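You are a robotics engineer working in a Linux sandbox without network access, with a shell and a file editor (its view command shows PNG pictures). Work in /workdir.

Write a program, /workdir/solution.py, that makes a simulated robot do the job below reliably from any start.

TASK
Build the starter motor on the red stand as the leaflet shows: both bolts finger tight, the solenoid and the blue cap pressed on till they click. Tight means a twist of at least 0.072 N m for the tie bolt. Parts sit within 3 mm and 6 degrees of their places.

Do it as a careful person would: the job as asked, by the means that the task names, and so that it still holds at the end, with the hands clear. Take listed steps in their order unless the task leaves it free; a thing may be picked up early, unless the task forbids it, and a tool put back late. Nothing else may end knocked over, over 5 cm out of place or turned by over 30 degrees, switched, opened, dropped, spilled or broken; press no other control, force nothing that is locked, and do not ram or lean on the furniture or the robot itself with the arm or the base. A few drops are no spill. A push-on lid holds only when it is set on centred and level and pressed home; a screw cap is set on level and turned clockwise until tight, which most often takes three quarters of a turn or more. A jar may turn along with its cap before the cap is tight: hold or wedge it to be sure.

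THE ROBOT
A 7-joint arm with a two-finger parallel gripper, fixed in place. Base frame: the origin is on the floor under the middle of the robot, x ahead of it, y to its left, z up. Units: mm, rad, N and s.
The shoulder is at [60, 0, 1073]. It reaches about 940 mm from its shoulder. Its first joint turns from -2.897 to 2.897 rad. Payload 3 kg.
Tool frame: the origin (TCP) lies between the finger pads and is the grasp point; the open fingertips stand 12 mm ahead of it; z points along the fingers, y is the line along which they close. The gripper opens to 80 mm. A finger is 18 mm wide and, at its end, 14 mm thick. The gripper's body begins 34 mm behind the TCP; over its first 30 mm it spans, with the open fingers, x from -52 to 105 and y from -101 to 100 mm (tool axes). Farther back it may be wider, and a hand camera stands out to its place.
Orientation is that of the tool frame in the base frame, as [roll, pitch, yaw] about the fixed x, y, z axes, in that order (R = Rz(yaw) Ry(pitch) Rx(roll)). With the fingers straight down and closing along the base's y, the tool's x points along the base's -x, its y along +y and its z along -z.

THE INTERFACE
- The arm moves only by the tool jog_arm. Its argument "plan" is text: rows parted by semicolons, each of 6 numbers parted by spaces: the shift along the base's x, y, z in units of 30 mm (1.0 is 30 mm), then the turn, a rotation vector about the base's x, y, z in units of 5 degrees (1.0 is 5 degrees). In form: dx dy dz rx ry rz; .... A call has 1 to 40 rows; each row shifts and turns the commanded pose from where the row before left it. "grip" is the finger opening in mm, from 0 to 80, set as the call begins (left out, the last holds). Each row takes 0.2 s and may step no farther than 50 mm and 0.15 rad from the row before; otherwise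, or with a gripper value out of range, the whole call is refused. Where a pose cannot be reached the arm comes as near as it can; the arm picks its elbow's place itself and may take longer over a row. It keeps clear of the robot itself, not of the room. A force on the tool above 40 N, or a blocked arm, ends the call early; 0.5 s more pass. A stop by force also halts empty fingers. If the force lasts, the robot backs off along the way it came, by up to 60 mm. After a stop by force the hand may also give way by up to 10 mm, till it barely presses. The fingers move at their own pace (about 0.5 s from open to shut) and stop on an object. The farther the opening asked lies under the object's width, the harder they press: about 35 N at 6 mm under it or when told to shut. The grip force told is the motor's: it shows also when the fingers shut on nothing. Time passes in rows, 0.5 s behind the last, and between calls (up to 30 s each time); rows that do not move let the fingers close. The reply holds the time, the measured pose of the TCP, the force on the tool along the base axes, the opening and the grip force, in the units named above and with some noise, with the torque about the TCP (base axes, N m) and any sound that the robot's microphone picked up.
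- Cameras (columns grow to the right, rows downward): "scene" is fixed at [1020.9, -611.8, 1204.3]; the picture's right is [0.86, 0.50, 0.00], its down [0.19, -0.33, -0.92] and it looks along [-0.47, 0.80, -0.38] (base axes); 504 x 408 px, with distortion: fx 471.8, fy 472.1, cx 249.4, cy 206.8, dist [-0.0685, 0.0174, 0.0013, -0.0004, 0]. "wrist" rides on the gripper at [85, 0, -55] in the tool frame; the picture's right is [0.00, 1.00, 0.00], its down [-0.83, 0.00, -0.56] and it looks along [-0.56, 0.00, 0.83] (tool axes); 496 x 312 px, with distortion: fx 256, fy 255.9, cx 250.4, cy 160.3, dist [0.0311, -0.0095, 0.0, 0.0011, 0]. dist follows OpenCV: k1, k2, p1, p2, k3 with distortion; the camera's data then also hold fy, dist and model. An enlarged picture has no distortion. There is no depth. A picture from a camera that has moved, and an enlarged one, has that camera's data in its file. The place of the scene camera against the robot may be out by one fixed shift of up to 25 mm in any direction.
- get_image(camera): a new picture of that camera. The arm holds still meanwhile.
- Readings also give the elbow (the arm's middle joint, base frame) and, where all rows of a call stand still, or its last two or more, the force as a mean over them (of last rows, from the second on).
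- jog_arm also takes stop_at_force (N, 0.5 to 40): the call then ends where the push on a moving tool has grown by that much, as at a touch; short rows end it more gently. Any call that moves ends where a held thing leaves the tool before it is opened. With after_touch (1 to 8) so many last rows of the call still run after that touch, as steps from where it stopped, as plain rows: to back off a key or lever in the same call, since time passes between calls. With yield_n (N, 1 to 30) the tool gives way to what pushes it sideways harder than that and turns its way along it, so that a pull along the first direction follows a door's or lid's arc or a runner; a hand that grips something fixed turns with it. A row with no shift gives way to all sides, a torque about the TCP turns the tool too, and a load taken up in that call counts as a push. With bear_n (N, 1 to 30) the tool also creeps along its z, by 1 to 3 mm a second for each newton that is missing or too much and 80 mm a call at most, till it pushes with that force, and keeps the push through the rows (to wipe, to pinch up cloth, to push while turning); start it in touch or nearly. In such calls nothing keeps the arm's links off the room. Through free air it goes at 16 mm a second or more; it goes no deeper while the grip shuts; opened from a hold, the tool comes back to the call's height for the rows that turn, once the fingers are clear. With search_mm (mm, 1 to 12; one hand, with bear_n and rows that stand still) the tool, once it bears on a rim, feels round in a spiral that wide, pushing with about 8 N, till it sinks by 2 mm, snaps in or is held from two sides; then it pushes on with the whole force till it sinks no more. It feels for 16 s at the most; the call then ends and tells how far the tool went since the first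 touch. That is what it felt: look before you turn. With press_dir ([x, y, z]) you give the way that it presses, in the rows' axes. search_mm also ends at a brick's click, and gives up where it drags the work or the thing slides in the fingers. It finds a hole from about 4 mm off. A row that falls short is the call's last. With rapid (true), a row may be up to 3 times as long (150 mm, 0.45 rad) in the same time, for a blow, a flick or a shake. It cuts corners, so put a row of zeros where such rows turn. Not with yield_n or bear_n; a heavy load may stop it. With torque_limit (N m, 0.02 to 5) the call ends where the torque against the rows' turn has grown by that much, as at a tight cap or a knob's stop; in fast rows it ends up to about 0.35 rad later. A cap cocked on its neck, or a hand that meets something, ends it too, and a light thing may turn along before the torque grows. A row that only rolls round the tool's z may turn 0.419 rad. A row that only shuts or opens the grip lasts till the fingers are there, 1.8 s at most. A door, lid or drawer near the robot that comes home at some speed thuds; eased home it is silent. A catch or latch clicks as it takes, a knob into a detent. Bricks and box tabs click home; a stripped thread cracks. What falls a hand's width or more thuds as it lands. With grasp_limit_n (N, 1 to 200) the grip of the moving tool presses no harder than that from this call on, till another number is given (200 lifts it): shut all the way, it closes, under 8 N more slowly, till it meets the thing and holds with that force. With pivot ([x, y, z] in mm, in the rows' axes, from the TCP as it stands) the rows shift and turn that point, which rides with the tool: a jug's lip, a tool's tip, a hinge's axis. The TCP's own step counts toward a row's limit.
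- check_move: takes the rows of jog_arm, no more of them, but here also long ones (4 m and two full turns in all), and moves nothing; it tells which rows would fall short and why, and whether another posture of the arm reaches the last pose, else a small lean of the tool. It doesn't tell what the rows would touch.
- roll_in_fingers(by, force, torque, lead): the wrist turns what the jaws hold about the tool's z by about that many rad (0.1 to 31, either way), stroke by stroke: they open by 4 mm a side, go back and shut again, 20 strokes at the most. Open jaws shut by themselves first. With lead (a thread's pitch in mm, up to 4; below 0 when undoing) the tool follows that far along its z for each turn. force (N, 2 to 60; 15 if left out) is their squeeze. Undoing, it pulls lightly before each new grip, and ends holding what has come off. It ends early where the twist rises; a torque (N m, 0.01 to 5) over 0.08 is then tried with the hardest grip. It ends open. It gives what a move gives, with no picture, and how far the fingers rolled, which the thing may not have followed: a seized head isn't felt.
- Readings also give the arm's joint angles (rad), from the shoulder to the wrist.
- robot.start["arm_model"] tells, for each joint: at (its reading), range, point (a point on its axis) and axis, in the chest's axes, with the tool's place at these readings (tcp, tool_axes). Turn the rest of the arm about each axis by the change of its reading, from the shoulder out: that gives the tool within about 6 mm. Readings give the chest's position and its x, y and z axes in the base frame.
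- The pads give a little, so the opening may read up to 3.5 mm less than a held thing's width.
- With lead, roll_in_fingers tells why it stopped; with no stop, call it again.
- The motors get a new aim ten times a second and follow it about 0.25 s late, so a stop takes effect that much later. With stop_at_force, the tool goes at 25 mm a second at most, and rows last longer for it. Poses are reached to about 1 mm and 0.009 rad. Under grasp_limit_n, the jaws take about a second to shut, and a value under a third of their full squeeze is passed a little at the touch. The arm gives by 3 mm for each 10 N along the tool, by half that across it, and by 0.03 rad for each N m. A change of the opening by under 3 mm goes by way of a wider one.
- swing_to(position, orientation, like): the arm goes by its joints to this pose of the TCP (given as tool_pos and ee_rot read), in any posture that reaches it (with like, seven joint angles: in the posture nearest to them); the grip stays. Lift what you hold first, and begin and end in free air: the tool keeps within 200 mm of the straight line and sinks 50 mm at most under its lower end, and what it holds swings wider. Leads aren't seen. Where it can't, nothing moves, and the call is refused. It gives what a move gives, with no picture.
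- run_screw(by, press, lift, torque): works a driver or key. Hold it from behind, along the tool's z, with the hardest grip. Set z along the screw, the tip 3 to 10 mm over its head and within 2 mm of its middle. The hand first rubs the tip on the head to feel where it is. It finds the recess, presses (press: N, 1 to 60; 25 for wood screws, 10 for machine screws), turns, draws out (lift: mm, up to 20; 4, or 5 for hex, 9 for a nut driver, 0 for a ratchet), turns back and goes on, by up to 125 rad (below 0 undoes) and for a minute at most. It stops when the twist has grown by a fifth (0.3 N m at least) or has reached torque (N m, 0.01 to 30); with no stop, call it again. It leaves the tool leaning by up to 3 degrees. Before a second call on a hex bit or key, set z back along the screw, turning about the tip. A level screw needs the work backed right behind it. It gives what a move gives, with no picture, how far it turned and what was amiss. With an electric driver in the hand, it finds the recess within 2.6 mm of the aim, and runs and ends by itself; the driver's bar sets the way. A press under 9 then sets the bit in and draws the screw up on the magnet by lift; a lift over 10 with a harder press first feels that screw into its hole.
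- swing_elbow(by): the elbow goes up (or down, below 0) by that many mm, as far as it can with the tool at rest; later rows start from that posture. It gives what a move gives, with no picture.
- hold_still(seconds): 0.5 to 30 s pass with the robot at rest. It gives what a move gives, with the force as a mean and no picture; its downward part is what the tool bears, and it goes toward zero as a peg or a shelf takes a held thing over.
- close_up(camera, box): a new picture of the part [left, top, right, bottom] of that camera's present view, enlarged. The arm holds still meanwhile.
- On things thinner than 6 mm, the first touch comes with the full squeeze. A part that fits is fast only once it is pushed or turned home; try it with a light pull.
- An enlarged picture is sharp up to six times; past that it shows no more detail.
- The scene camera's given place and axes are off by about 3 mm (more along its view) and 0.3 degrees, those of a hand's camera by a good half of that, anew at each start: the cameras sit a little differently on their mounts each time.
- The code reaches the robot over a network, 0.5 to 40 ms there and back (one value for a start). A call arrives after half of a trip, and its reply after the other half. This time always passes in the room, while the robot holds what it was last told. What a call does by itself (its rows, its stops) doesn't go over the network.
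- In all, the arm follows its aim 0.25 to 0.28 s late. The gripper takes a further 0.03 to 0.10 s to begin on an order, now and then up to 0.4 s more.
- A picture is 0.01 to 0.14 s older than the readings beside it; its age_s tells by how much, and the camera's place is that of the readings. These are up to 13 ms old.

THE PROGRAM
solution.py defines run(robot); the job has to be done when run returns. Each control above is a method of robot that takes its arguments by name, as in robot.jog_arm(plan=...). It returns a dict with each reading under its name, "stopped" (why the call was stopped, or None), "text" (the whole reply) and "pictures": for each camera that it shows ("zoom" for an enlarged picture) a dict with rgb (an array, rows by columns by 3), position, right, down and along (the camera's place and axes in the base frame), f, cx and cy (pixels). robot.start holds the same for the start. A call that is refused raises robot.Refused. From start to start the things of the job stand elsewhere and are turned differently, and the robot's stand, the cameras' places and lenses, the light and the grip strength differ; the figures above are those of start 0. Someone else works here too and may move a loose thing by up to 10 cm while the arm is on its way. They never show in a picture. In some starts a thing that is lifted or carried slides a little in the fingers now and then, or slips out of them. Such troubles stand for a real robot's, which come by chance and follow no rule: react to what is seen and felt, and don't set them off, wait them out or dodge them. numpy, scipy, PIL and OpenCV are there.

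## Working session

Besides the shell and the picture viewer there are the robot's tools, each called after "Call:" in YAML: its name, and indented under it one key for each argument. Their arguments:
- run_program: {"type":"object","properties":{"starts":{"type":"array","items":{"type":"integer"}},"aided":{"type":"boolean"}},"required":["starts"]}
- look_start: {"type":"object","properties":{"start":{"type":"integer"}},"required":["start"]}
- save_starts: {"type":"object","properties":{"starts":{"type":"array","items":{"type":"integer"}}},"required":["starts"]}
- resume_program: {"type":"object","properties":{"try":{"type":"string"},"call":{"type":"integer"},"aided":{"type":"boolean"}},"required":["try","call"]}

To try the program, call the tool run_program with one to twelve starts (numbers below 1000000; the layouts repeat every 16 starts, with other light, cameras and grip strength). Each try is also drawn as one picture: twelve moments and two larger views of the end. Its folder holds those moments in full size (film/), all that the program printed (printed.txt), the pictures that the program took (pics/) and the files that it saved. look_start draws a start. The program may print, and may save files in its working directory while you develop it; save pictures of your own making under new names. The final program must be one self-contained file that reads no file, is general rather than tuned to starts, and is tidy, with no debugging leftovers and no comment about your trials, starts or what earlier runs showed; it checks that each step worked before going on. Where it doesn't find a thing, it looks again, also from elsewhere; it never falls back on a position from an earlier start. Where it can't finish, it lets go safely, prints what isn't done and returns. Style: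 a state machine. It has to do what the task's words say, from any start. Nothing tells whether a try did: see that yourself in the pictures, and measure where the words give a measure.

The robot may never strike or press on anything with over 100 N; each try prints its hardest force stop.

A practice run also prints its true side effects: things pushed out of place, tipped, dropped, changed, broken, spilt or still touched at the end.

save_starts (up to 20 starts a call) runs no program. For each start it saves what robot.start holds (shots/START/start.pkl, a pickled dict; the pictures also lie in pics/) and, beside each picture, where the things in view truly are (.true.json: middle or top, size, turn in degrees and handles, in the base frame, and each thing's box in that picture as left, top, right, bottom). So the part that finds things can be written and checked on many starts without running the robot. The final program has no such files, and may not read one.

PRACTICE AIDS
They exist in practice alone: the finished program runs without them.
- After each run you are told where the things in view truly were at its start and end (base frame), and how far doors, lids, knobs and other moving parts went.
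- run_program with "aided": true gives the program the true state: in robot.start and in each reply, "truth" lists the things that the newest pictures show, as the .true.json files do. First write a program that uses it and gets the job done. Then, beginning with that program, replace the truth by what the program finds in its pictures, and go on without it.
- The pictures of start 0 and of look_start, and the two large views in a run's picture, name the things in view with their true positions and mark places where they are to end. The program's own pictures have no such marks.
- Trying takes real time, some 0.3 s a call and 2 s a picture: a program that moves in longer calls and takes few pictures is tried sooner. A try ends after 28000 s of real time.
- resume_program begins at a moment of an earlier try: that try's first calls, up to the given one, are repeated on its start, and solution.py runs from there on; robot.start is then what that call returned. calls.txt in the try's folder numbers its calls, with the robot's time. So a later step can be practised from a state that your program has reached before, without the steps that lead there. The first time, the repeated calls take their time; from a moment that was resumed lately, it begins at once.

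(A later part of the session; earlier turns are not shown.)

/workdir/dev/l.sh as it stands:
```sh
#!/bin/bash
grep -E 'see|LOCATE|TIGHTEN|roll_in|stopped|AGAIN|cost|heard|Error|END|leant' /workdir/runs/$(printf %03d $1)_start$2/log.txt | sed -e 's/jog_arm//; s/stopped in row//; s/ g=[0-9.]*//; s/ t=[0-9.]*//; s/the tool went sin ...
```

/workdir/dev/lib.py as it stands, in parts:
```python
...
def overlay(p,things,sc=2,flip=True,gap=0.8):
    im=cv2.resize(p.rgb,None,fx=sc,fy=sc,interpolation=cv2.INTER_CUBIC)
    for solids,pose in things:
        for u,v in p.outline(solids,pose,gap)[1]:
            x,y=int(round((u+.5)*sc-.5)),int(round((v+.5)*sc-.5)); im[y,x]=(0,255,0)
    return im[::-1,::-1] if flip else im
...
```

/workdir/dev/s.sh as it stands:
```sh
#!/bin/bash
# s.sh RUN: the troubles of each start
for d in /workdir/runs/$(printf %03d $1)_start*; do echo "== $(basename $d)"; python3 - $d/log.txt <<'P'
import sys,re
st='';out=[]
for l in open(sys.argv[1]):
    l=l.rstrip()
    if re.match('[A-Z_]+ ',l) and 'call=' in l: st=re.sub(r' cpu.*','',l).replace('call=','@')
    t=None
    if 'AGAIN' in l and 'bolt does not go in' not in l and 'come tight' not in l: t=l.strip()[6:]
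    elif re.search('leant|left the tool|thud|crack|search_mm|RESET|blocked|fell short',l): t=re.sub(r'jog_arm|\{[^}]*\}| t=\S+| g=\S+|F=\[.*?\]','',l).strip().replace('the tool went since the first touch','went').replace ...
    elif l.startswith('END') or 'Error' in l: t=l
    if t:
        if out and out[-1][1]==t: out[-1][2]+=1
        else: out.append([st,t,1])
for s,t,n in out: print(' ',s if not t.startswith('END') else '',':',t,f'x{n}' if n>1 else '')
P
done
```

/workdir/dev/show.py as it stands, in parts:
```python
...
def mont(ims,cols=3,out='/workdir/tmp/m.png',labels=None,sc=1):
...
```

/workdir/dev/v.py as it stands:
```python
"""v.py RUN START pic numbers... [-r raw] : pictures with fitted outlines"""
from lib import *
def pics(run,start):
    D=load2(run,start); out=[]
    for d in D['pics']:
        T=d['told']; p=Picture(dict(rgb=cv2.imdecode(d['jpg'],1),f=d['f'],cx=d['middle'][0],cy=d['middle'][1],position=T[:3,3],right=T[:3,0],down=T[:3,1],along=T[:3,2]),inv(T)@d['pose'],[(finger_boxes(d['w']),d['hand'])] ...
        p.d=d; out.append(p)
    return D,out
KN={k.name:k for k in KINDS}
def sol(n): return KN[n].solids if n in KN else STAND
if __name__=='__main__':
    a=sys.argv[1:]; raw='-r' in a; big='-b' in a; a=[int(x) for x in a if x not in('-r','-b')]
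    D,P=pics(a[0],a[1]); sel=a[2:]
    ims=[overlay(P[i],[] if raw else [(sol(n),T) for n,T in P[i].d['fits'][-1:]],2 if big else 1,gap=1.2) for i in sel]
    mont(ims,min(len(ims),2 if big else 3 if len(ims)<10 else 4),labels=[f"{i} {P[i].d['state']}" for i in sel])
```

Call:
run_program:
  starts: [32,33,34,35,37,38,39,40,42,43,44,45]

```text
start 32: the program ran to its end; ended at 491 s after 241 calls; force stops 0; side effects: none; picture: runs/024_start32/film.png
truly, at the start (base frame, mm): pinion drive middle [521.0, 564.0, 770.0], turned 33.0 degrees; planet carrier middle [702.0, 354.0, 772.0], turned 89.0 degrees; planet gear middle [311.0, 397.0, 746.0], turned -3.0 degrees; planet gear middle [369.0, 411.0, 746.0], turned -31.0 degrees; planet gear middle [597.0, 437.0, 746.0], turned 140.0 degrees; ring gear middle [549.0, 135.0, 762.0], turned -98.0 degrees; bearing disc middle [843.0, 70.0, 746.0], turned 44.0 degrees; rewound armature middle [441.0, 540.0, 822.0], turned -45.0 degrees; field yoke middle [927.0, -75.0, 774.0], turned -42.0 degrees; brush ring middle [774.0, -116.0, 748.0], turned -85.0 degrees; rear bracket middle [660.0, -25.0, 754.0], turned 113.0 degrees; solenoid core middle [571.0, -1.0, 768.0], turned 48.0 degrees; return spring middle [449.0, 456.0, 802.0], turned -57.0 degrees; tie bolt middle [482.0, 502.0, 818.0], turned -45.0 degrees; tie bolt middle [516.0, 468.0, 818.0], turned -45.0 degrees; solenoid can middle [709.0, 171.0, 781.0], turned -82.0 degrees
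truly, at the end (base frame, mm): pinion drive middle [597.0, 294.0, 800.0], turned -119.0 degrees; planet carrier middle [597.0, 294.0, 816.0], turned 77.0 degrees; planet gear middle [607.0, 304.0, 844.0], turned -22.0 degrees; planet gear middle [583.0, 297.0, 844.0], turned -83.0 degrees; planet gear middle [597.0, 437.0, 746.0], turned 140.0 degrees; ring gear middle [549.0, 135.0, 762.0], turned -98.0 degrees; bearing disc middle [843.0, 70.0, 746.0], turned 44.0 degrees; rewound armature middle [441.0, 540.0, 822.0], turned -45.0 degrees; field yoke middle [927.0, -75.0, 774.0], turned -42.0 degrees; brush ring middle [774.0, -116.0, 748.0], turned -85.0 degrees; rear bracket middle [660.0, -25.0, 754.0], turned 113.0 degrees; solenoid core middle [571.0, -1.0, 768.0], turned 48.0 degrees; return spring middle [449.0, 456.0, 802.0], turned -57.0 degrees; solenoid can middle [709.0, 171.0, 781.0], turned -82.0 degrees; dust cap middle [887.0, 123.0, 747.0], turned 74.0 degrees; leaflet middle [868.0, 400.0, 873.0], turned -44.0 degrees
Not done: the part could not be gripped planet gear

start 33: the program ran to its end; ended at 187 s after 147 calls; force stops 0; side effects: none; picture: runs/024_start33/film.png
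truly, at the start (base frame, mm): pinion drive middle [506.0, 253.0, 770.0], turned 87.0 degrees; planet carrier middle [625.0, 257.0, 772.0], turned 17.0 degrees; planet gear middle [590.0, 323.0, 746.0], turned -98.0 degrees; planet gear middle [521.0, 71.0, 746.0], turned 21.0 degrees; planet gear middle [508.0, 187.0, 746.0], turned -126.0 degrees; ring gear middle [815.0, -189.0, 762.0], turned -11.0 degrees; bearing disc middle [777.0, -50.0, 746.0], turned 155.0 degrees; rewound armature middle [744.0, 370.0, 822.0], turned -90.0 degrees; field yoke middle [674.0, -83.0, 774.0], turned -163.0 degrees; brush ring middle [502.0, -115.0, 748.0], turned 74.0 degrees; rear bracket middle [794.0, 160.0, 754.0], turned -131.0 degrees; solenoid core middle [581.0, -35.0, 768.0], turned -176.0 degrees; return spring middle [679.0, 278.0, 802.0], turned -103.0 degrees; tie bolt middle [746.0, 314.0, 818.0], turned -90.0 degrees; tie bolt middle [746.0, 266.0, 818.0], turned -90.0 degrees; solenoid can middle [543.0, -314.0, 781.0], turned 89.0 degrees
truly, at the end (base frame, mm): pinion drive middle [506.0, 253.0, 770.0], turned 87.0 degrees; planet carrier middle [625.0, 257.0, 772.0], turned 17.0 degrees; planet gear middle [590.0, 323.0, 746.0], turned -98.0 degrees; planet gear middle [521.0, 71.0, 746.0], turned 21.0 degrees; planet gear middle [508.0, 187.0, 746.0], turned -126.0 degrees; ring gear middle [815.0, -189.0, 762.0], turned -11.0 degrees; rewound armature middle [744.0, 370.0, 822.0], turned -90.0 degrees; field yoke middle [674.0, -83.0, 774.0], turned -163.0 degrees; brush ring middle [502.0, -115.0, 748.0], turned 74.0 degrees; rear bracket middle [794.0, 160.0, 754.0], turned -131.0 degrees; solenoid core middle [581.0, -35.0, 768.0], turned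 -176.0 degrees; return spring middle [679.0, 278.0, 802.0], turned -103.0 degrees; tie bolt middle [746.0, 314.0, 818.0], turned -90.0 degrees; tie bolt middle [746.0, 266.0, 818.0], turned -90.0 degrees; solenoid can middle [543.0, -314.0, 781.0], turned 89.0 degrees; dust cap middle [621.0, -270.0, 747.0], turned -143.0 degrees
Not done: parts are missing pinion drive

start 34: the program ran to its end; ended at 452 s after 250 calls; force stops 1, the hardest at 40 N; side effects: none; picture: runs/024_start34/film.png
truly, at the start (base frame, mm): pinion drive middle [318.0, 823.0, 770.0], turned 123.0 degrees; planet carrier middle [321.0, 536.0, 772.0], turned -86.0 degrees; planet gear middle [183.0, 550.0, 746.0], turned -83.0 degrees; planet gear middle [421.0, 622.0, 746.0], turned 137.0 degrees; ring gear middle [745.0, 205.0, 762.0], turned -45.0 degrees; bearing disc middle [559.0, 244.0, 746.0], turned -137.0 degrees; rewound armature middle [300.0, 752.0, 822.0], turned -45.0 degrees; field yoke middle [501.0, 653.0, 774.0], turned 109.0 degrees; brush ring middle [722.0, 481.0, 748.0], turned -54.0 degrees; rear bracket middle [594.0, 328.0, 754.0], turned -133.0 degrees; solenoid core middle [562.0, 558.0, 768.0], turned -165.0 degrees; return spring middle [339.0, 654.0, 802.0], turned -41.0 degrees; tie bolt middle [340.0, 714.0, 818.0], turned -45.0 degrees; tie bolt middle [374.0, 680.0, 818.0], turned -45.0 degrees; solenoid can middle [686.0, 270.0, 781.0], turned -129.0 degrees; dust cap middle [641.0, 493.0, 747.0], turned 20.0 degrees
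truly, at the end (base frame, mm): pinion drive middle [456.0, 506.0, 800.0], turned 124.0 degrees; planet carrier middle [456.0, 506.0, 816.0], turned -41.0 degrees; planet gear middle [219.0, 855.0, 746.0], turned -172.0 degrees; planet gear middle [466.0, 517.0, 844.0], turned -103.0 degrees; planet gear middle [442.0, 509.0, 844.0], turned -4.0 degrees; ring gear middle [745.0, 205.0, 762.0], turned -45.0 degrees; bearing disc middle [559.0, 244.0, 746.0], turned -137.0 degrees; rewound armature middle [299.0, 752.0, 822.0], turned -46.0 degrees; field yoke middle [501.0, 653.0, 774.0], turned 109.0 degrees; brush ring middle [722.0, 481.0, 748.0], turned -54.0 degrees; rear bracket middle [594.0, 328.0, 754.0], turned -133.0 degrees; solenoid core middle [562.0, 558.0, 768.0], turned -165.0 degrees; tie bolt middle [338.0, 712.0, 818.0], turned -45.0 degrees; tie bolt middle [374.0, 680.0, 818.0], turned -45.0 degrees; solenoid can middle [686.0, 270.0, 781.0], turned -129.0 degrees; dust cap middle [641.0, 493.0, 747.0], turned 20.0 degrees
Not done: the part could not be gripped planet gear

start 35: the program ran to its end; ended at 1394 s after 662 calls; force stops 0; side effects: none; picture: runs/024_start35/film.png
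truly, at the start (base frame, mm): pinion drive middle [481.0, 631.0, 770.0], turned 116.0 degrees; planet carrier middle [353.0, 402.0, 772.0], turned 96.0 degrees; planet gear middle [288.0, 515.0, 746.0], turned 59.0 degrees; planet gear middle [344.0, 480.0, 746.0], turned -13.0 degrees; planet gear middle [238.0, 531.0, 746.0], turned 47.0 degrees; ring gear middle [459.0, 328.0, 762.0], turned 19.0 degrees; bearing disc middle [787.0, 332.0, 746.0], turned 79.0 degrees; rewound armature middle [335.0, 717.0, 822.0], turned -45.0 degrees; field yoke middle [705.0, 411.0, 774.0], turned 107.0 degrees; brush ring middle [723.0, 36.0, 748.0], turned 132.0 degrees; rear bracket middle [585.0, 573.0, 754.0], turned -86.0 degrees; solenoid core middle [563.0, 309.0, 768.0], turned -146.0 degrees; return spring middle [368.0, 642.0, 802.0], turned -33.0 degrees; tie bolt middle [376.0, 679.0, 818.0], turned -45.0 degrees; tie bolt middle [410.0, 645.0, 818.0], turned -45.0 degrees; solenoid can middle [688.0, 152.0, 781.0], turned 114.0 degrees
truly, at the end (base frame, mm): ring gear middle [491.0, 470.0, 834.0], turned 34.0 degrees; field yoke middle [491.0, 470.0, 886.0], turned 122.0 degrees; rear bracket middle [492.0, 471.0, 934.0], turned -45.0 degrees; solenoid core middle [691.0, 563.0, 751.0], turned -131.0 degrees; return spring middle [368.0, 642.0, 802.0], turned -33.0 degrees; tie bolt middle [465.0, 444.0, 875.0], turned -120.0 degrees; tie bolt middle [518.0, 496.0, 875.0], turned -56.0 degrees; solenoid can middle [688.0, 152.0, 781.0], turned 114.0 degrees; dust cap middle [629.0, 287.0, 747.0], turned 90.0 degrees
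Not done: parts are missing solenoid core

start 37: the program ran to its end; ended at 197 s after 149 calls; force stops 0; side effects: none; picture: runs/024_start37/film.png
truly, at the start (base frame, mm): pinion drive middle [492.0, 548.0, 770.0], turned -24.0 degrees; planet carrier middle [424.0, 611.0, 772.0], turned -52.0 degrees; planet gear middle [201.0, 415.0, 746.0], turned 132.0 degrees; planet gear middle [205.0, 520.0, 746.0], turned -41.0 degrees; ring gear middle [296.0, 314.0, 762.0], turned 138.0 degrees; bearing disc middle [540.0, 34.0, 746.0], turned 113.0 degrees; rewound armature middle [264.0, 646.0, 822.0], turned -45.0 degrees; field yoke middle [810.0, 342.0, 774.0], turned -63.0 degrees; brush ring middle [786.0, 146.0, 748.0], turned -16.0 degrees; rear bracket middle [551.0, 271.0, 754.0], turned 137.0 degrees; solenoid core middle [418.0, 244.0, 768.0], turned 153.0 degrees; tie bolt middle [305.0, 608.0, 818.0], turned -45.0 degrees; tie bolt middle [339.0, 574.0, 818.0], turned -45.0 degrees; solenoid can middle [656.0, 43.0, 781.0], turned 100.0 degrees; dust cap middle [462.0, 104.0, 747.0], turned 38.0 degrees
truly, at the end (base frame, mm): pinion drive middle [492.0, 548.0, 770.0], turned -24.0 degrees; planet carrier middle [424.0, 611.0, 772.0], turned -52.0 degrees; planet gear middle [201.0, 415.0, 746.0], turned 132.0 degrees; planet gear middle [205.0, 520.0, 746.0], turned -41.0 degrees; ring gear middle [296.0, 314.0, 762.0], turned 138.0 degrees; bearing disc middle [540.0, 34.0, 746.0], turned 113.0 degrees; rewound armature middle [264.0, 646.0, 822.0], turned -45.0 degrees; field yoke middle [810.0, 342.0, 774.0], turned -63.0 degrees; brush ring middle [786.0, 146.0, 748.0], turned -16.0 degrees; rear bracket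 middle [551.0, 271.0, 754.0], turned 137.0 degrees; solenoid core middle [418.0, 244.0, 768.0], turned 153.0 degrees; tie bolt middle [305.0, 608.0, 818.0], turned -45.0 degrees; tie bolt middle [339.0, 574.0, 818.0], turned -45.0 degrees; solenoid can middle [656.0, 43.0, 781.0], turned 100.0 degrees; dust cap middle [462.0, 104.0, 747.0], turned 38.0 degrees
truly, parts that move: tool box lid turns from 0 (shut) to 105 (open) degrees: -0 at the start, -0 to -0 on the way, -0 at the end
Not done: parts are missing pinion drive

start 38: the program ran to its end; ended at 444 s after 236 calls; force stops 0; side effects: none; picture: runs/024_start38/film.png
truly, at the start (base frame, mm): pinion drive middle [629.0, 257.0, 770.0], turned 146.0 degrees; planet carrier middle [651.0, -197.0, 772.0], turned -148.0 degrees; planet gear middle [569.0, 251.0, 746.0], turned -93.0 degrees; planet gear middle [553.0, -157.0, 746.0], turned 93.0 degrees; planet gear middle [834.0, -20.0, 746.0], turned -6.0 degrees; ring gear middle [511.0, -397.0, 762.0], turned 23.0 degrees; bearing disc middle [696.0, -530.0, 746.0], turned 164.0 degrees; rewound armature middle [744.0, 220.0, 822.0], turned -90.0 degrees; field yoke middle [767.0, -227.0, 774.0], turned 38.0 degrees; brush ring middle [707.0, -361.0, 748.0], turned -149.0 degrees; rear bracket middle [823.0, -436.0, 754.0], turned 166.0 degrees; solenoid core middle [559.0, -216.0, 768.0], turned 17.0 degrees; return spring middle [705.0, 120.0, 802.0], turned -82.0 degrees; tie bolt middle [746.0, 165.0, 818.0], turned -90.0 degrees; tie bolt middle [746.0, 117.0, 818.0], turned -90.0 degrees; solenoid can middle [610.0, -522.0, 781.0], turned 53.0 degrees
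truly, at the end (base frame, mm): ring gear middle [680.0, -65.0, 835.0], turned 53.0 degrees; bearing disc middle [696.0, -530.0, 746.0], turned 164.0 degrees; rewound armature middle [744.0, 220.0, 822.0], turned -90.0 degrees; field yoke middle [767.0, -227.0, 774.0], turned 38.0 degrees; brush ring middle [707.0, -361.0, 748.0], turned -149.0 degrees; rear bracket middle [823.0, -436.0, 754.0], turned 166.0 degrees; solenoid core middle [559.0, -216.0, 768.0], turned 17.0 degrees; return spring middle [705.0, 120.0, 802.0], turned -82.0 degrees; tie bolt middle [746.0, 165.0, 818.0], turned -90.0 degrees; tie bolt middle [746.0, 117.0, 818.0], turned -90.0 degrees; solenoid can middle [610.0, -522.0, 781.0], turned 53.0 degrees; dust cap middle [489.0, -312.0, 747.0], turned -120.0 degrees; safety goggles middle [1020.0, -550.0, 777.0], turned -110.0 degrees
Not done: the part could not be gripped bearing disc

start 39: the program ran to its end; ended at 271 s after 156 calls; force stops 0; side effects: none; picture: runs/024_start39/film.png
truly, at the start (base frame, mm): pinion drive middle [182.0, 517.0, 770.0], turned -2.0 degrees; planet carrier middle [413.0, 752.0, 772.0], turned 170.0 degrees; planet gear middle [168.0, 611.0, 746.0], turned 85.0 degrees; planet gear middle [556.0, 629.0, 746.0], turned 163.0 degrees; planet gear middle [337.0, 599.0, 746.0], turned -46.0 degrees; ring gear middle [537.0, 334.0, 762.0], turned 3.0 degrees; bearing disc middle [649.0, 256.0, 746.0], turned -95.0 degrees; rewound armature middle [264.0, 788.0, 822.0], turned -45.0 degrees; field yoke middle [398.0, 409.0, 774.0], turned 38.0 degrees; brush ring middle [288.0, 555.0, 748.0], turned -137.0 degrees; rear bracket middle [604.0, 151.0, 754.0], turned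 -119.0 degrees; solenoid core middle [793.0, 238.0, 768.0], turned 65.0 degrees; return spring middle [293.0, 716.0, 802.0], turned -40.0 degrees; tie bolt middle [305.0, 750.0, 818.0], turned -45.0 degrees; tie bolt middle [339.0, 716.0, 818.0], turned -45.0 degrees; solenoid can middle [677.0, 438.0, 781.0], turned -170.0 degrees
truly, at the end (base frame, mm): pinion drive middle [421.0, 540.0, 800.0], turned -32.0 degrees; planet carrier middle [413.0, 752.0, 772.0], turned 170.0 degrees; planet gear middle [168.0, 611.0, 746.0], turned 85.0 degrees; planet gear middle [556.0, 629.0, 746.0], turned 163.0 degrees; planet gear middle [337.0, 599.0, 746.0], turned -46.0 degrees; ring gear middle [537.0, 334.0, 762.0], turned 3.0 degrees; bearing disc middle [649.0, 256.0, 746.0], turned -95.0 degrees; rewound armature middle [264.0, 788.0, 822.0], turned -45.0 degrees; field yoke middle [398.0, 409.0, 774.0], turned 38.0 degrees; brush ring middle [288.0, 555.0, 748.0], turned -137.0 degrees; rear bracket middle [604.0, 151.0, 754.0], turned -119.0 degrees; solenoid core middle [793.0, 238.0, 768.0], turned 65.0 degrees; return spring middle [293.0, 716.0, 802.0], turned -40.0 degrees; tie bolt middle [305.0, 750.0, 818.0], turned -45.0 degrees; tie bolt middle [339.0, 717.0, 818.0], turned -44.0 degrees; solenoid can middle [677.0, 438.0, 781.0], turned -170.0 degrees
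Not done: the part could not be gripped planet carrier

start 40: the program ran to its end; ended at 332 s after 167 calls; force stops 0; side effects: none; picture: runs/024_start40/film.png
truly, at the start (base frame, mm): pinion drive middle [142.0, 587.0, 770.0], turned -55.0 degrees; planet carrier middle [191.0, 519.0, 772.0], turned -180.0 degrees; planet gear middle [27.0, 607.0, 746.0], turned 88.0 degrees; planet gear middle [80.0, 610.0, 746.0], turned 119.0 degrees; ring gear middle [264.0, 429.0, 762.0], turned -102.0 degrees; bearing disc middle [532.0, 404.0, 746.0], turned 50.0 degrees; rewound armature middle [229.0, 752.0, 822.0], turned -45.0 degrees; field yoke middle [640.0, 422.0, 774.0], turned 35.0 degrees; brush ring middle [612.0, 192.0, 748.0], turned -175.0 degrees; rear bracket middle [480.0, 593.0, 754.0], turned -179.0 degrees; solenoid core middle [534.0, 225.0, 768.0], turned 92.0 degrees; return spring middle [255.0, 681.0, 802.0], turned -53.0 degrees; tie bolt middle [270.0, 714.0, 818.0], turned -45.0 degrees; tie bolt middle [303.0, 680.0, 818.0], turned -45.0 degrees; solenoid can middle [697.0, 319.0, 781.0], turned 108.0 degrees; dust cap middle [578.0, 325.0, 747.0], turned -167.0 degrees
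truly, at the end (base frame, mm): pinion drive middle [385.0, 506.0, 800.0], turned -83.0 degrees; planet carrier middle [385.0, 506.0, 816.0], turned -160.0 degrees; planet gear middle [370.0, 508.0, 844.0], turned -8.0 degrees; planet gear middle [159.0, 779.0, 746.0], turned 6.0 degrees; planet gear middle [394.0, 517.0, 844.0], turned 95.0 degrees; ring gear middle [264.0, 429.0, 762.0], turned -102.0 degrees; bearing disc middle [532.0, 404.0, 746.0], turned 50.0 degrees; rewound armature middle [229.0, 752.0, 822.0], turned -45.0 degrees; field yoke middle [640.0, 422.0, 774.0], turned 35.0 degrees; brush ring middle [612.0, 192.0, 748.0], turned -175.0 degrees; rear bracket middle [480.0, 593.0, 754.0], turned -179.0 degrees; solenoid core middle [534.0, 225.0, 768.0], turned 92.0 degrees; return spring middle [255.0, 681.0, 802.0], turned -53.0 degrees; tie bolt middle [270.0, 714.0, 818.0], turned -45.0 degrees; tie bolt middle [303.0, 680.0, 818.0], turned -45.0 degrees; solenoid can middle [697.0, 319.0, 781.0], turned 108.0 degrees
Not done: the part was not where it had been seen planet gear

start 42: the program ran to its end; ended at 250 s after 128 calls; force stops 0; side effects: none; picture: runs/024_start42/film.png
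truly, at the start (base frame, mm): pinion drive middle [348.0, 301.0, 770.0], turned -41.0 degrees; planet carrier middle [502.0, 611.0, 772.0], turned -169.0 degrees; planet gear middle [252.0, 460.0, 746.0], turned 68.0 degrees; planet gear middle [406.0, 682.0, 746.0], turned 161.0 degrees; planet gear middle [255.0, 539.0, 746.0], turned 22.0 degrees; ring gear middle [702.0, 55.0, 762.0], turned -136.0 degrees; bearing disc middle [481.0, 219.0, 746.0], turned 175.0 degrees; rewound armature middle [300.0, 682.0, 822.0], turned -45.0 degrees; field yoke middle [645.0, 336.0, 774.0], turned 138.0 degrees; brush ring middle [638.0, 191.0, 748.0], turned -103.0 degrees; rear bracket middle [586.0, 481.0, 754.0], turned -6.0 degrees; solenoid core middle [599.0, 96.0, 768.0], turned 12.0 degrees; tie bolt middle [340.0, 643.0, 818.0], turned -45.0 degrees; tie bolt middle [374.0, 610.0, 818.0], turned -45.0 degrees; solenoid can middle [797.0, 312.0, 781.0], turned -91.0 degrees; dust cap middle [559.0, 145.0, 747.0], turned -61.0 degrees
truly, at the end (base frame, mm): pinion drive middle [456.0, 435.0, 800.0], turned -45.0 degrees; planet carrier middle [456.0, 434.0, 816.0], turned -167.0 degrees; planet gear middle [467.0, 444.0, 844.0], turned 45.0 degrees; planet gear middle [406.0, 682.0, 746.0], turned 161.0 degrees; planet gear middle [443.0, 439.0, 844.0], turned -23.0 degrees; ring gear middle [702.0, 55.0, 762.0], turned -136.0 degrees; bearing disc middle [481.0, 219.0, 746.0], turned 175.0 degrees; rewound armature middle [300.0, 682.0, 822.0], turned -45.0 degrees; field yoke middle [645.0, 336.0, 774.0], turned 138.0 degrees; brush ring middle [638.0, 191.0, 748.0], turned -103.0 degrees; rear bracket middle [586.0, 481.0, 754.0], turned -6.0 degrees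; solenoid core middle [599.0, 96.0, 768.0], turned 12.0 degrees; return spring middle [345.0, 594.0, 802.0], turned -39.0 degrees; tie bolt middle [340.0, 643.0, 818.0], turned -45.0 degrees; tie bolt middle [374.0, 610.0, 818.0], turned -45.0 degrees; solenoid can middle [797.0, 312.0, 781.0], turned -91.0 degrees
Not done: there is no view of the planet gear planet gear

start 43: the program ran to its end; ended at 357 s after 185 calls; force stops 0; side effects: none; picture: runs/024_start43/film.png
truly, at the start (base frame, mm): pinion drive middle [56.0, 635.0, 770.0], turned 44.0 degrees; planet carrier middle [422.0, 609.0, 772.0], turned 130.0 degrees; planet gear middle [396.0, 547.0, 746.0], turned 138.0 degrees; planet gear middle [287.0, 292.0, 746.0], turned -179.0 degrees; ring gear middle [388.0, 176.0, 762.0], turned -83.0 degrees; bearing disc middle [184.0, 415.0, 746.0], turned 96.0 degrees; rewound armature middle [158.0, 752.0, 822.0], turned -45.0 degrees; field yoke middle [249.0, 581.0, 774.0], turned 91.0 degrees; brush ring middle [572.0, 161.0, 748.0], turned 169.0 degrees; rear bracket middle [418.0, 340.0, 754.0], turned -119.0 degrees; solenoid core middle [652.0, 297.0, 768.0], turned -6.0 degrees; return spring middle [188.0, 650.0, 802.0], turned -33.0 degrees; tie bolt middle [199.0, 714.0, 818.0], turned -45.0 degrees; tie bolt middle [233.0, 680.0, 818.0], turned -45.0 degrees; solenoid can middle [475.0, 514.0, 781.0], turned 104.0 degrees; dust cap middle [462.0, 251.0, 747.0], turned -66.0 degrees
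truly, at the end (base frame, mm): pinion drive middle [314.0, 506.0, 800.0], turned 12.0 degrees; planet carrier middle [314.0, 506.0, 816.0], turned -169.0 degrees; planet gear middle [300.0, 511.0, 844.0], turned -120.0 degrees; planet gear middle [396.0, 547.0, 746.0], turned 138.0 degrees; planet gear middle [324.0, 515.0, 844.0], turned 169.0 degrees; ring gear middle [388.0, 176.0, 762.0], turned -83.0 degrees; bearing disc middle [184.0, 415.0, 746.0], turned 96.0 degrees; rewound armature middle [158.0, 752.0, 822.0], turned -45.0 degrees; field yoke middle [249.0, 581.0, 774.0], turned 91.0 degrees; brush ring middle [572.0, 161.0, 748.0], turned 169.0 degrees; rear bracket middle [418.0, 340.0, 754.0], turned -119.0 degrees; solenoid core middle [652.0, 297.0, 768.0], turned -6.0 degrees; return spring middle [188.0, 650.0, 802.0], turned -33.0 degrees; tie bolt middle [199.0, 714.0, 818.0], turned -45.0 degrees; tie bolt middle [233.0, 680.0, 818.0], turned -45.0 degrees; solenoid can middle [475.0, 514.0, 781.0], turned 104.0 degrees
Not done: the part could not be gripped planet gear

start 44: the program ran to its end; ended at 615 s after 316 calls; force stops 0; side effects: none; picture: runs/024_start44/film.png
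truly, at the start (base frame, mm): pinion drive middle [481.0, 272.0, 770.0], turned 5.0 degrees; planet carrier middle [486.0, 76.0, 772.0], turned -154.0 degrees; planet gear middle [772.0, 150.0, 746.0], turned 122.0 degrees; planet gear middle [570.0, 64.0, 746.0], turned 105.0 degrees; planet gear middle [760.0, 301.0, 746.0], turned 32.0 degrees; ring gear middle [458.0, -107.0, 762.0], turned -117.0 degrees; bearing disc middle [685.0, -266.0, 746.0], turned 154.0 degrees; rewound armature middle [694.0, 220.0, 822.0], turned -90.0 degrees; field yoke middle [687.0, -361.0, 774.0], turned -171.0 degrees; brush ring middle [718.0, -449.0, 748.0], turned 152.0 degrees; rear bracket middle [530.0, -244.0, 754.0], turned -168.0 degrees; solenoid core middle [526.0, -370.0, 768.0], turned -138.0 degrees; return spring middle [658.0, 157.0, 802.0], turned -83.0 degrees; tie bolt middle [696.0, 165.0, 818.0], turned -90.0 degrees; tie bolt middle [696.0, 117.0, 818.0], turned -90.0 degrees; solenoid can middle [759.0, -82.0, 781.0], turned 84.0 degrees
truly, at the end (base frame, mm): pinion drive middle [630.0, -65.0, 800.0], turned -38.0 degrees; planet carrier middle [630.0, -64.0, 816.0], turned 179.0 degrees; planet gear middle [772.0, 150.0, 746.0], turned 122.0 degrees; planet gear middle [617.0, -76.0, 844.0], turned -1.0 degrees; planet gear middle [643.0, -57.0, 844.0], turned 62.0 degrees; ring gear middle [458.0, -107.0, 762.0], turned -117.0 degrees; bearing disc middle [685.0, -266.0, 746.0], turned 154.0 degrees; rewound armature middle [694.0, 220.0, 822.0], turned -90.0 degrees; field yoke middle [687.0, -361.0, 774.0], turned -171.0 degrees; brush ring middle [718.0, -449.0, 748.0], turned 152.0 degrees; rear bracket middle [530.0, -244.0, 754.0],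 turned -168.0 degrees; solenoid core middle [526.0, -370.0, 768.0], turned -138.0 degrees; return spring middle [658.0, 157.0, 802.0], turned -83.0 degrees; tie bolt middle [696.0, 165.0, 818.0], turned -90.0 degrees; tie bolt middle [696.0, 117.0, 818.0], turned -90.0 degrees; solenoid can middle [759.0, -82.0, 781.0], turned 84.0 degrees
Not done: parts are missing planet gear

start 45: the program ran to its end; ended at 385 s after 272 calls; force stops 0; side effects: none; picture: runs/024_start45/film.png
truly, at the start (base frame, mm): pinion drive middle [541.0, 453.0, 770.0], turned -157.0 degrees; planet carrier middle [488.0, 325.0, 778.0], turned 92.0 degrees; planet gear middle [311.0, 755.0, 746.0], turned 70.0 degrees; planet gear middle [171.0, 437.0, 746.0], turned -108.0 degrees; planet gear middle [420.0, 245.0, 746.0], turned -174.0 degrees; ring gear middle [239.0, 378.0, 762.0], turned 77.0 degrees; bearing disc middle [542.0, 118.0, 746.0], turned 57.0 degrees; rewound armature middle [264.0, 646.0, 822.0], turned -45.0 degrees; field yoke middle [389.0, 525.0, 774.0], turned -65.0 degrees; brush ring middle [782.0, 135.0, 748.0], turned 149.0 degrees; rear bracket middle [637.0, 233.0, 754.0], turned -116.0 degrees; solenoid core middle [497.0, 231.0, 768.0], turned 156.0 degrees; return spring middle [297.0, 532.0, 802.0], turned -61.0 degrees; tie bolt middle [305.0, 608.0, 818.0], turned -45.0 degrees; tie bolt middle [339.0, 574.0, 818.0], turned -45.0 degrees; solenoid can middle [766.0, 254.0, 781.0], turned 64.0 degrees
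truly, at the end (base frame, mm): pinion drive middle [421.0, 399.0, 800.0], turned -158.0 degrees; planet carrier middle [488.0, 325.0, 778.0], turned 92.0 degrees; planet gear middle [171.0, 437.0, 746.0], turned -108.0 degrees; planet gear middle [420.0, 245.0, 746.0], turned -174.0 degrees; ring gear middle [239.0, 378.0, 762.0], turned 77.0 degrees; bearing disc middle [542.0, 118.0, 746.0], turned 57.0 degrees; rewound armature middle [264.0, 646.0, 822.0], turned -45.0 degrees; field yoke middle [389.0, 525.0, 774.0], turned -65.0 degrees; brush ring middle [782.0, 135.0, 748.0], turned 149.0 degrees; rear bracket middle [637.0, 233.0, 754.0], turned -116.0 degrees; solenoid core middle [497.0, 231.0, 768.0], turned 156.0 degrees; return spring middle [297.0, 532.0, 802.0], turned -61.0 degrees; tie bolt middle [305.0, 608.0, 818.0], turned -45.0 degrees; tie bolt middle [339.0, 574.0, 818.0], turned -45.0 degrees; solenoid can middle [766.0, 254.0, 781.0], turned 64.0 degrees; dust cap middle [668.0, 336.0, 747.0], turned -123.0 degrees
Not done: the part was lost planet carrier
```

```bash
cd /workdir; dev/s.sh 24 | cut -c1-200
```

```text
== 024_start32
  SURVEY pinion drive @19 : parts are missing x2
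  BACK_OFF planet gear @194 : the part could not be gripped x5
   : END left=13 call=241 cpu=118 real=836 
== 024_start33
  SURVEY pinion drive @19 : parts are missing x4
   : END left=17 call=147 cpu=83 real=567 
== 024_start34
  SURVEY pinion drive @19 : parts are missing 
  BACK_OFF pinion drive @88 : the part could not be gripped x7
  TAKE planet gear @246 : #247  4  p=[217.6, 852.2, 781.5]  w=32.3 stops so far: 1, the hardest at 40 N | stopped in row 3: the force on the tool passed its limit at 40 N (the readings are from af 
  BACK_OFF planet gear @248 : the part could not be gripped 
   : END left=13 call=250 cpu=99 real=744 
== 024_start35
  CARRY planet gear @141 : #142  24  p=[403.0, 373.8, 778.0]  w=0.0 stopped in row 10: the held thing left the tool; RESET 
  LOSE planet gear @142 : the part was lost 
  CARRY bearing disc @228 : #229  30  p=[635.5, 366.2, 793.5]  w=0.0 stopped in row 14: the held thing left the tool; RESET 
  LOSE bearing disc @229 : the part was lost 
  TAKE tie bolt @406 : #412  12  p=[378.3, 677.4, 932.5]  w=0.0 stopped in row 8: the held thing left the tool; RESET 
  LOSE tie bolt @412 : the part was lost 
  CARRY solenoid core @538 : #539  25  p=[531.6, 429.1, 865.4]  w=0.0 stopped in row 25: the held thing left the tool; RESET 
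  LOSE solenoid core @539 : the part was lost 
  SURVEY solenoid core @539 : parts are missing x4
   : END left=4 call=662 cpu=171 real=1826 
== 024_start37
  SURVEY pinion drive @19 : parts are missing x4
   : END left=17 call=149 cpu=86 real=543 
== 024_start38
  INSERT planet gear @146 : #151  4  p=[675.3, -75.6, 854.3]  w=16.3 went: [-1.1, -0.9, -8.9] 
  BACK_OFF bearing disc @186 : the part could not be gripped x5
   : END left=11 call=236 cpu=103 real=808 
== 024_start39
  SURVEY pinion drive @19 : parts are missing 
  BACK_OFF planet carrier @111 : the part could not be gripped x5
   : END left=16 call=156 cpu=92 real=621 
== 024_start40
  APPROACH planet gear @140 : the part was not where it had been seen x5
   : END left=13 call=167 cpu=95 real=655 
== 024_start42
   : END left=13 call=128 cpu=99 real=607 
== 024_start43
  BACK_OFF planet gear @142 : the part could not be gripped x5
   : END left=13 call=185 cpu=124 real=731 
== 024_start44
  SURVEY pinion drive @19 : parts are missing 
  INSERT pinion drive @90 : #96  4  p=[628.9, -64.2, 829.6]  w=23.1 went: [-0.7, -1.0, -25.5] | stopped in row 4: SANK; RESET 
  INSERT planet gear @154 : #158  4  p=[623.8, -57.6, 864.2]  w=16.5 went: [0.1, -2.4, -1.5] 
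  INSERT planet gear @154 : #160  4  p=[619.4, -69.1, 860.5]  w=16.5 went: [-3.6, -10.5, -3.1] 
  INSERT planet gear @154 : #162  4  p=[616.5, -66.8, 858.9]  w=16.5 went: [-4.0, 1.5, -0.7] 
  INSERT planet gear @154 : #164  4  p=[617.0, -68.5, 858.6]  w=16.5 went: [0.2, -2.6, -0.8] 
  INSERT planet gear @154 : the part would not go in 
  INSERT planet gear @166 : #172  4  p=[625.7, -56.1, 863.6]  w=16.5 went: [2.9, 1.4, -1.1] 
  INSERT planet gear @166 : #174  4  p=[628.1, -55.9, 863.8]  w=16.5 went: [2.3, -0.2, 0.2] 
  INSERT planet gear @166 : the part would not go in 
  INSERT planet gear @176 : #182  4  p=[620.6, -62.7, 860.2]  w=16.5 went: [-4.6, -6.1, -4.1] 
  INSERT planet gear @176 : #184  4  p=[616.9, -69.9, 858.8]  w=16.5 went: [-3.3, -7.6, -1.1] 
  INSERT planet gear @176 : #186  4  p=[612.7, -75.7, 854.2]  w=16.5 went: [-4.8, -6.0, -3.7] 
  INSERT planet gear @176 : #188  4  p=[612.6, -76.6, 853.8]  w=16.5 went: [-0.1, -1.3, -0.4] 
  LOSE planet gear @194 : the part was lost 
  SURVEY planet gear @194 : parts are missing x4
   : END left=14 call=316 cpu=101 real=1144 
== 024_start45
  LOSE planet carrier @77 : the part was lost x6
   : END left=16 call=272 cpu=139 real=767 
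```

```bash
cd /workdir && for s in 32 34 38 39 43; do echo "== $s"; grep -m1 -B11 BACK_OFF runs/024_start$s/log.txt | grep -v "^TAKE" | sed -e 's/jog_arm//; s/ g=[0-9.]*//; s/ t=[0-9.]*//' | tail -8 | cut -c1-150; done; echo; tail -16 runs/024_start34/log.txt | cut -c1-330
```

```text
== 32
    #188  36 {'grip': 32.5} p=[595.5, 437.6, 780.1] F=[-0.5, -0.5, -0.3] w=32.5 
  see [32] 0.45 stand[-102.23 100.78 -0.04 -0.00 0.00 56.42] 
    #190  4 {} p=[595.7, 436.8, 770.2] F=[-0.7, 0.3, 0.3] w=32.5 
    #191  4 {} p=[595.7, 437.8, 770.2] F=[-0.1, -0.1, 0.2] w=32.5 
    #192  4 {} p=[595.7, 437.8, 770.3] F=[0.0, 0.6, -0.6] w=32.5 
    #193  4 {} p=[595.7, 437.8, 770.3] F=[0.1, 0.9, 0.6] w=32.5 
    #194  9 {'stop_at_force': 5} p=[594.9, 438.0, 761.9] F=[-1.0, 0.1, 0.1] w=32.5 stopped in row 6: TOUCH
BACK_OFF planet gear call=194 cpu=105 real=728
== 34
    #82  4 {} p=[287.6, 807.5, 903.0] F=[1.0, 0.5, 0.1] w=80.0 
    #83  18 {'grip': 38.0} p=[316.6, 822.2, 828.0] F=[0.5, 0.1, 0.1] w=37.4 
  see [8] 0.60 stand[-321.83 126.50 -0.04 0.00 -0.00 0.00] 
    #85  4 {} p=[316.6, 822.2, 818.3] F=[0.4, 0.2, 0.8] w=37.4 
    #86  4 {} p=[316.6, 822.2, 818.4] F=[-0.2, -0.7, -1.0] w=37.4 
    #87  4 {} p=[316.7, 821.2, 818.4] F=[0.6, -0.3, 0.2] w=37.4 
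    #88  9 {'stop_at_force': 5} p=[317.5, 821.8, 811.6] F=[-0.5, -0.7, 1.2] w=37.4 stopped in row 6: TOUCH
BACK_OFF pinion drive call=88 cpu=72 real=439
== 38
  see [44] 0.75 stand[465.08 16.61 -0.05 -0.00 -0.00 0.00] 
    #181  27 {} p=[681.4, -530.5, 843.5] F=[-0.5, -0.1, -0.1] w=35.4 out of reach, approached as far as the arm can: row 2 (row 2: the arm is stretche
    #182  4 {} p=[683.7, -529.6, 843.8] F=[-0.3, -0.2, -0.1] w=35.4 out of reach, approached as far as the arm can: row 1 (row 1: the arm is stretched
    #183  4 {} p=[684.3, -528.8, 843.5] F=[-0.2, -0.3, 0.4] w=35.4 out of reach, approached as far as the arm can: row 1 (row 1: the arm is stretched;
    #184  4 {} p=[685.1, -528.1, 843.9] F=[-0.1, 0.1, -0.1] w=35.4 out of reach, approached as far as the arm can: row 1 (row 1: the arm is stretched;
    #185  8 {'stop_at_force': 5} p=[687.6, -527.5, 837.6] F=[-0.3, 0.5, -0.1] w=35.4 out of reach, approached as far as the arm can: row 4 (row 4: the
    #186  2 {'grip': 0.0} p=[687.6, -527.5, 837.5] F=[0.1, 0.1, -0.9] w=0.1 
BACK_OFF bearing disc call=186 cpu=99 real=759
== 39
    #105  9 {'grip': 56.0} p=[411.8, 750.7, 833.7] F=[0.2, -0.1, -0.4] w=56.1 
  see [14] 0.63 stand[-155.24 143.81 -0.07 -0.00 0.00 95.55] 
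    #107  4 {} p=[411.0, 751.0, 822.5] F=[0.3, -0.3, -0.5] w=56.1 
    #108  4 {} p=[412.3, 752.0, 823.6] F=[-0.2, -0.2, -0.5] w=56.1 
    #109  4 {} p=[412.3, 752.0, 823.7] F=[-0.3, 0.1, 0.3] w=56.1 
    #110  4 {} p=[411.1, 751.9, 823.4] F=[-1.1, 0.5, 0.3] w=56.1 
    #111  13 {'stop_at_force': 5} p=[412.9, 753.1, 801.4] F=[-0.5, 0.3, -0.3] w=56.1 stopped in row 11: TOUCH
BACK_OFF planet carrier call=111 cpu=83 real=539
== 43
APPROACH planet gear call=137 cpu=109 real=658
  grasp cost 169.0 tilt 0 open 32.5
    #138  13 {'grip': 32.5} p=[395.6, 548.7, 778.4] F=[0.0, 0.5, -0.3] w=32.5 
  see [32] 0.62 stand[28.15 87.23 -0.16 -0.00 0.00 33.91] 
    #140  4 {} p=[395.2, 547.3, 767.6] F=[-0.7, 0.2, 0.9] w=32.5 
    #141  4 {} p=[396.3, 547.7, 767.6] F=[0.9, 0.0, -0.2] w=32.5 
    #142  8 {'stop_at_force': 5} p=[395.9, 548.6, 767.0] F=[0.2, -0.2, -0.1] w=32.5 stopped in row 3: TOUCH
BACK_OFF planet gear call=142 cpu=109 real=664

    #242 jog_arm 8 {} t=439.8 p=[216.4, 852.8, 844.7] F=[0.8, -0.3, -0.6] w=32.1 g=0.1 
    #243 jog_arm 10 {'grip': 80.0} t=442.3 p=[195.3, 830.8, 845.0] F=[0.5, -0.6, 0.2] w=79.7 g=0.0 
  see [45] 0.61 stand[-414.55 78.47 -0.15 0.00 0.00 16.05] 
  see [45] 0.61 stand[-414.55 78.47 -0.15 0.00 0.00 16.05] 
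APPROACH planet gear call=244 cpu=99 real=738
  grasp cost 473.6 tilt 50 open 32.5
    #245 jog_arm 15 {'grip': 32.5} t=446.4 p=[216.4, 852.6, 787.6] F=[-0.5, 1.5, -0.1] w=32.3 g=0.1 
  see [46] 0.62 stand[-414.50 78.72 -0.38 0.00 0.00 16.44] 
TAKE planet gear call=246 cpu=99 real=741
    #247 jog_arm 4 {} t=447.5 p=[217.6, 852.2, 781.5] F=[0.3, -1.0, 0.8] w=32.3 g=0.1 stops so far: 1, the hardest at 40 N | stopped in row 3: the force on the tool passed its limit at 40 N (the readings are from after the stop); RESET
    #248 jog_arm 12 {'stop_at_force': 5} t=448.6 p=[217.4, 852.3, 781.3] F=[0.7, -0.7, 1.9] w=32.3 g=0.1 stops so far: 1, the hardest at 40 N | stopped in row 3: TOUCH
BACK_OFF planet gear call=248 cpu=99 real=743
    #249 jog_arm 2 {'grip': 32.5} t=449.6 p=[217.4, 852.3, 781.3] F=[-0.6, -1.3, 1.7] w=32.3 g=0.2 stops so far: 1, the hardest at 40 N
    #250 jog_arm 8 {} t=451.7 p=[218.4, 852.9, 806.3] F=[-0.3, 0.5, -0.4] w=32.3 g=0.0 stops so far: 1, the hardest at 40 N
  AGAIN the part could not be gripped
END left=13 call=250 cpu=99 real=744
```

```bash
cd /workdir && for s in 32 34 38 39 40 42 43 44 45; do echo "== $s"; grep -B1 "grasp cost" runs/024_start$s/log.txt | grep -v "^--" | paste - - | awk '{print $2,$3,$(NF-4),$(NF-2),$NF}' | uniq | tr '\n' ';'; echo; done; sed -n '/#181/p' runs/024_start38/log.txt | cut -c1-700; cd dev; cat > q.py <<'E'
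from v import *
ims=[];lab=[]
for s,i in ((32,31),(34,7),(34,45),(39,13),(43,31),(40,-2),(40,-1),(45,13),(44,20)):
    D,P=pics(24,s); p=P[i]; ims.append(overlay(p,[(sol(n),T) for n,T in p.d['fits'][-1:]],1,gap=1.2)); lab.append(f'{s} {i} {p.d["state"]}')
mont(ims,3,labels=lab)
E
python3 q.py
```

```text
== 32
pinion drive 36.4 0 38;planet carrier 10.0 10 56;planet gear 3.6 0 32.5;planet gear 4.2 0 32.5;planet gear 61.6 15 32.5;planet gear 69.8 15 32.5;planet gear 61.5 15 32.5;planet gear 62.0 15 32.5;
== 34
pinion drive 190.2 30 38;pinion drive 217.5 40 30;pinion drive 217.7 40 30;pinion drive 191.5 30 38;planet carrier 0.3 0 56;planet gear 3.7 0 32.5;planet gear 16.9 0 32.5;planet gear 472.8 50 32.5;planet gear 474.8 50 32.5;planet gear 474.1 50 32.5;planet gear 473.6 50 32.5;
== 38
pinion drive 2.7 0 38;planet carrier 0.7 0 56;planet gear 3.7 0 32.5;planet gear 5.4 0 32.5;planet gear 39.6 20 32.5;ring gear 0.0 0 74;bearing disc 19.2 15 36;bearing disc 18.9 15 36;bearing disc 18.8 15 36;bearing disc 19.0 15 36;bearing disc 18.7 15 36;
== 39
pinion drive 2.5 0 38;planet carrier 178.3 20 56;planet carrier 177.3 20 56;planet carrier 176.5 20 56;planet carrier 177.7 20 56;planet carrier 176.4 20 56;
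== 40
pinion drive 2.5 0 38;planet carrier 0.1 0 56;planet gear 3.7 0 32.5;planet gear 4.7 0 32.5;planet gear 137.6 0 32.5;planet gear 136.8 0 32.5;planet gear 137.5 0 32.5;planet gear 137.4 0 32.5;planet gear 137.3 0 32.5;
== 42
pinion drive 2.5 0 38;planet carrier 0.8 0 56;planet gear 3.7 0 32.5;planet gear 4.6 0 32.5;
== 43
pinion drive 2.5 0 38;planet carrier 11.4 10 56;planet gear 3.7 0 32.5;planet gear 5.1 0 32.5;planet gear 169.0 0 32.5;planet gear 170.5 0 32.5;planet gear 169.6 0 32.5;planet gear 169.8 0 32.5;planet gear 170.6 0 32.5;
== 44
pinion drive 2.5 0 38;planet carrier 0.2 0 56;planet gear 3.9 0 32.5;planet gear 5.9 10 32.5;
== 45
pinion drive 2.5 0 38;
    #181 jog_arm 27 {} t=374.6 p=[681.4, -530.5, 843.5] F=[-0.5, -0.1, -0.1] w=35.4 g=0.0 out of reach, approached as far as the arm can: row 2 (row 2: the arm is stretched; short by 3.0 mm and 0.052 rad)
```

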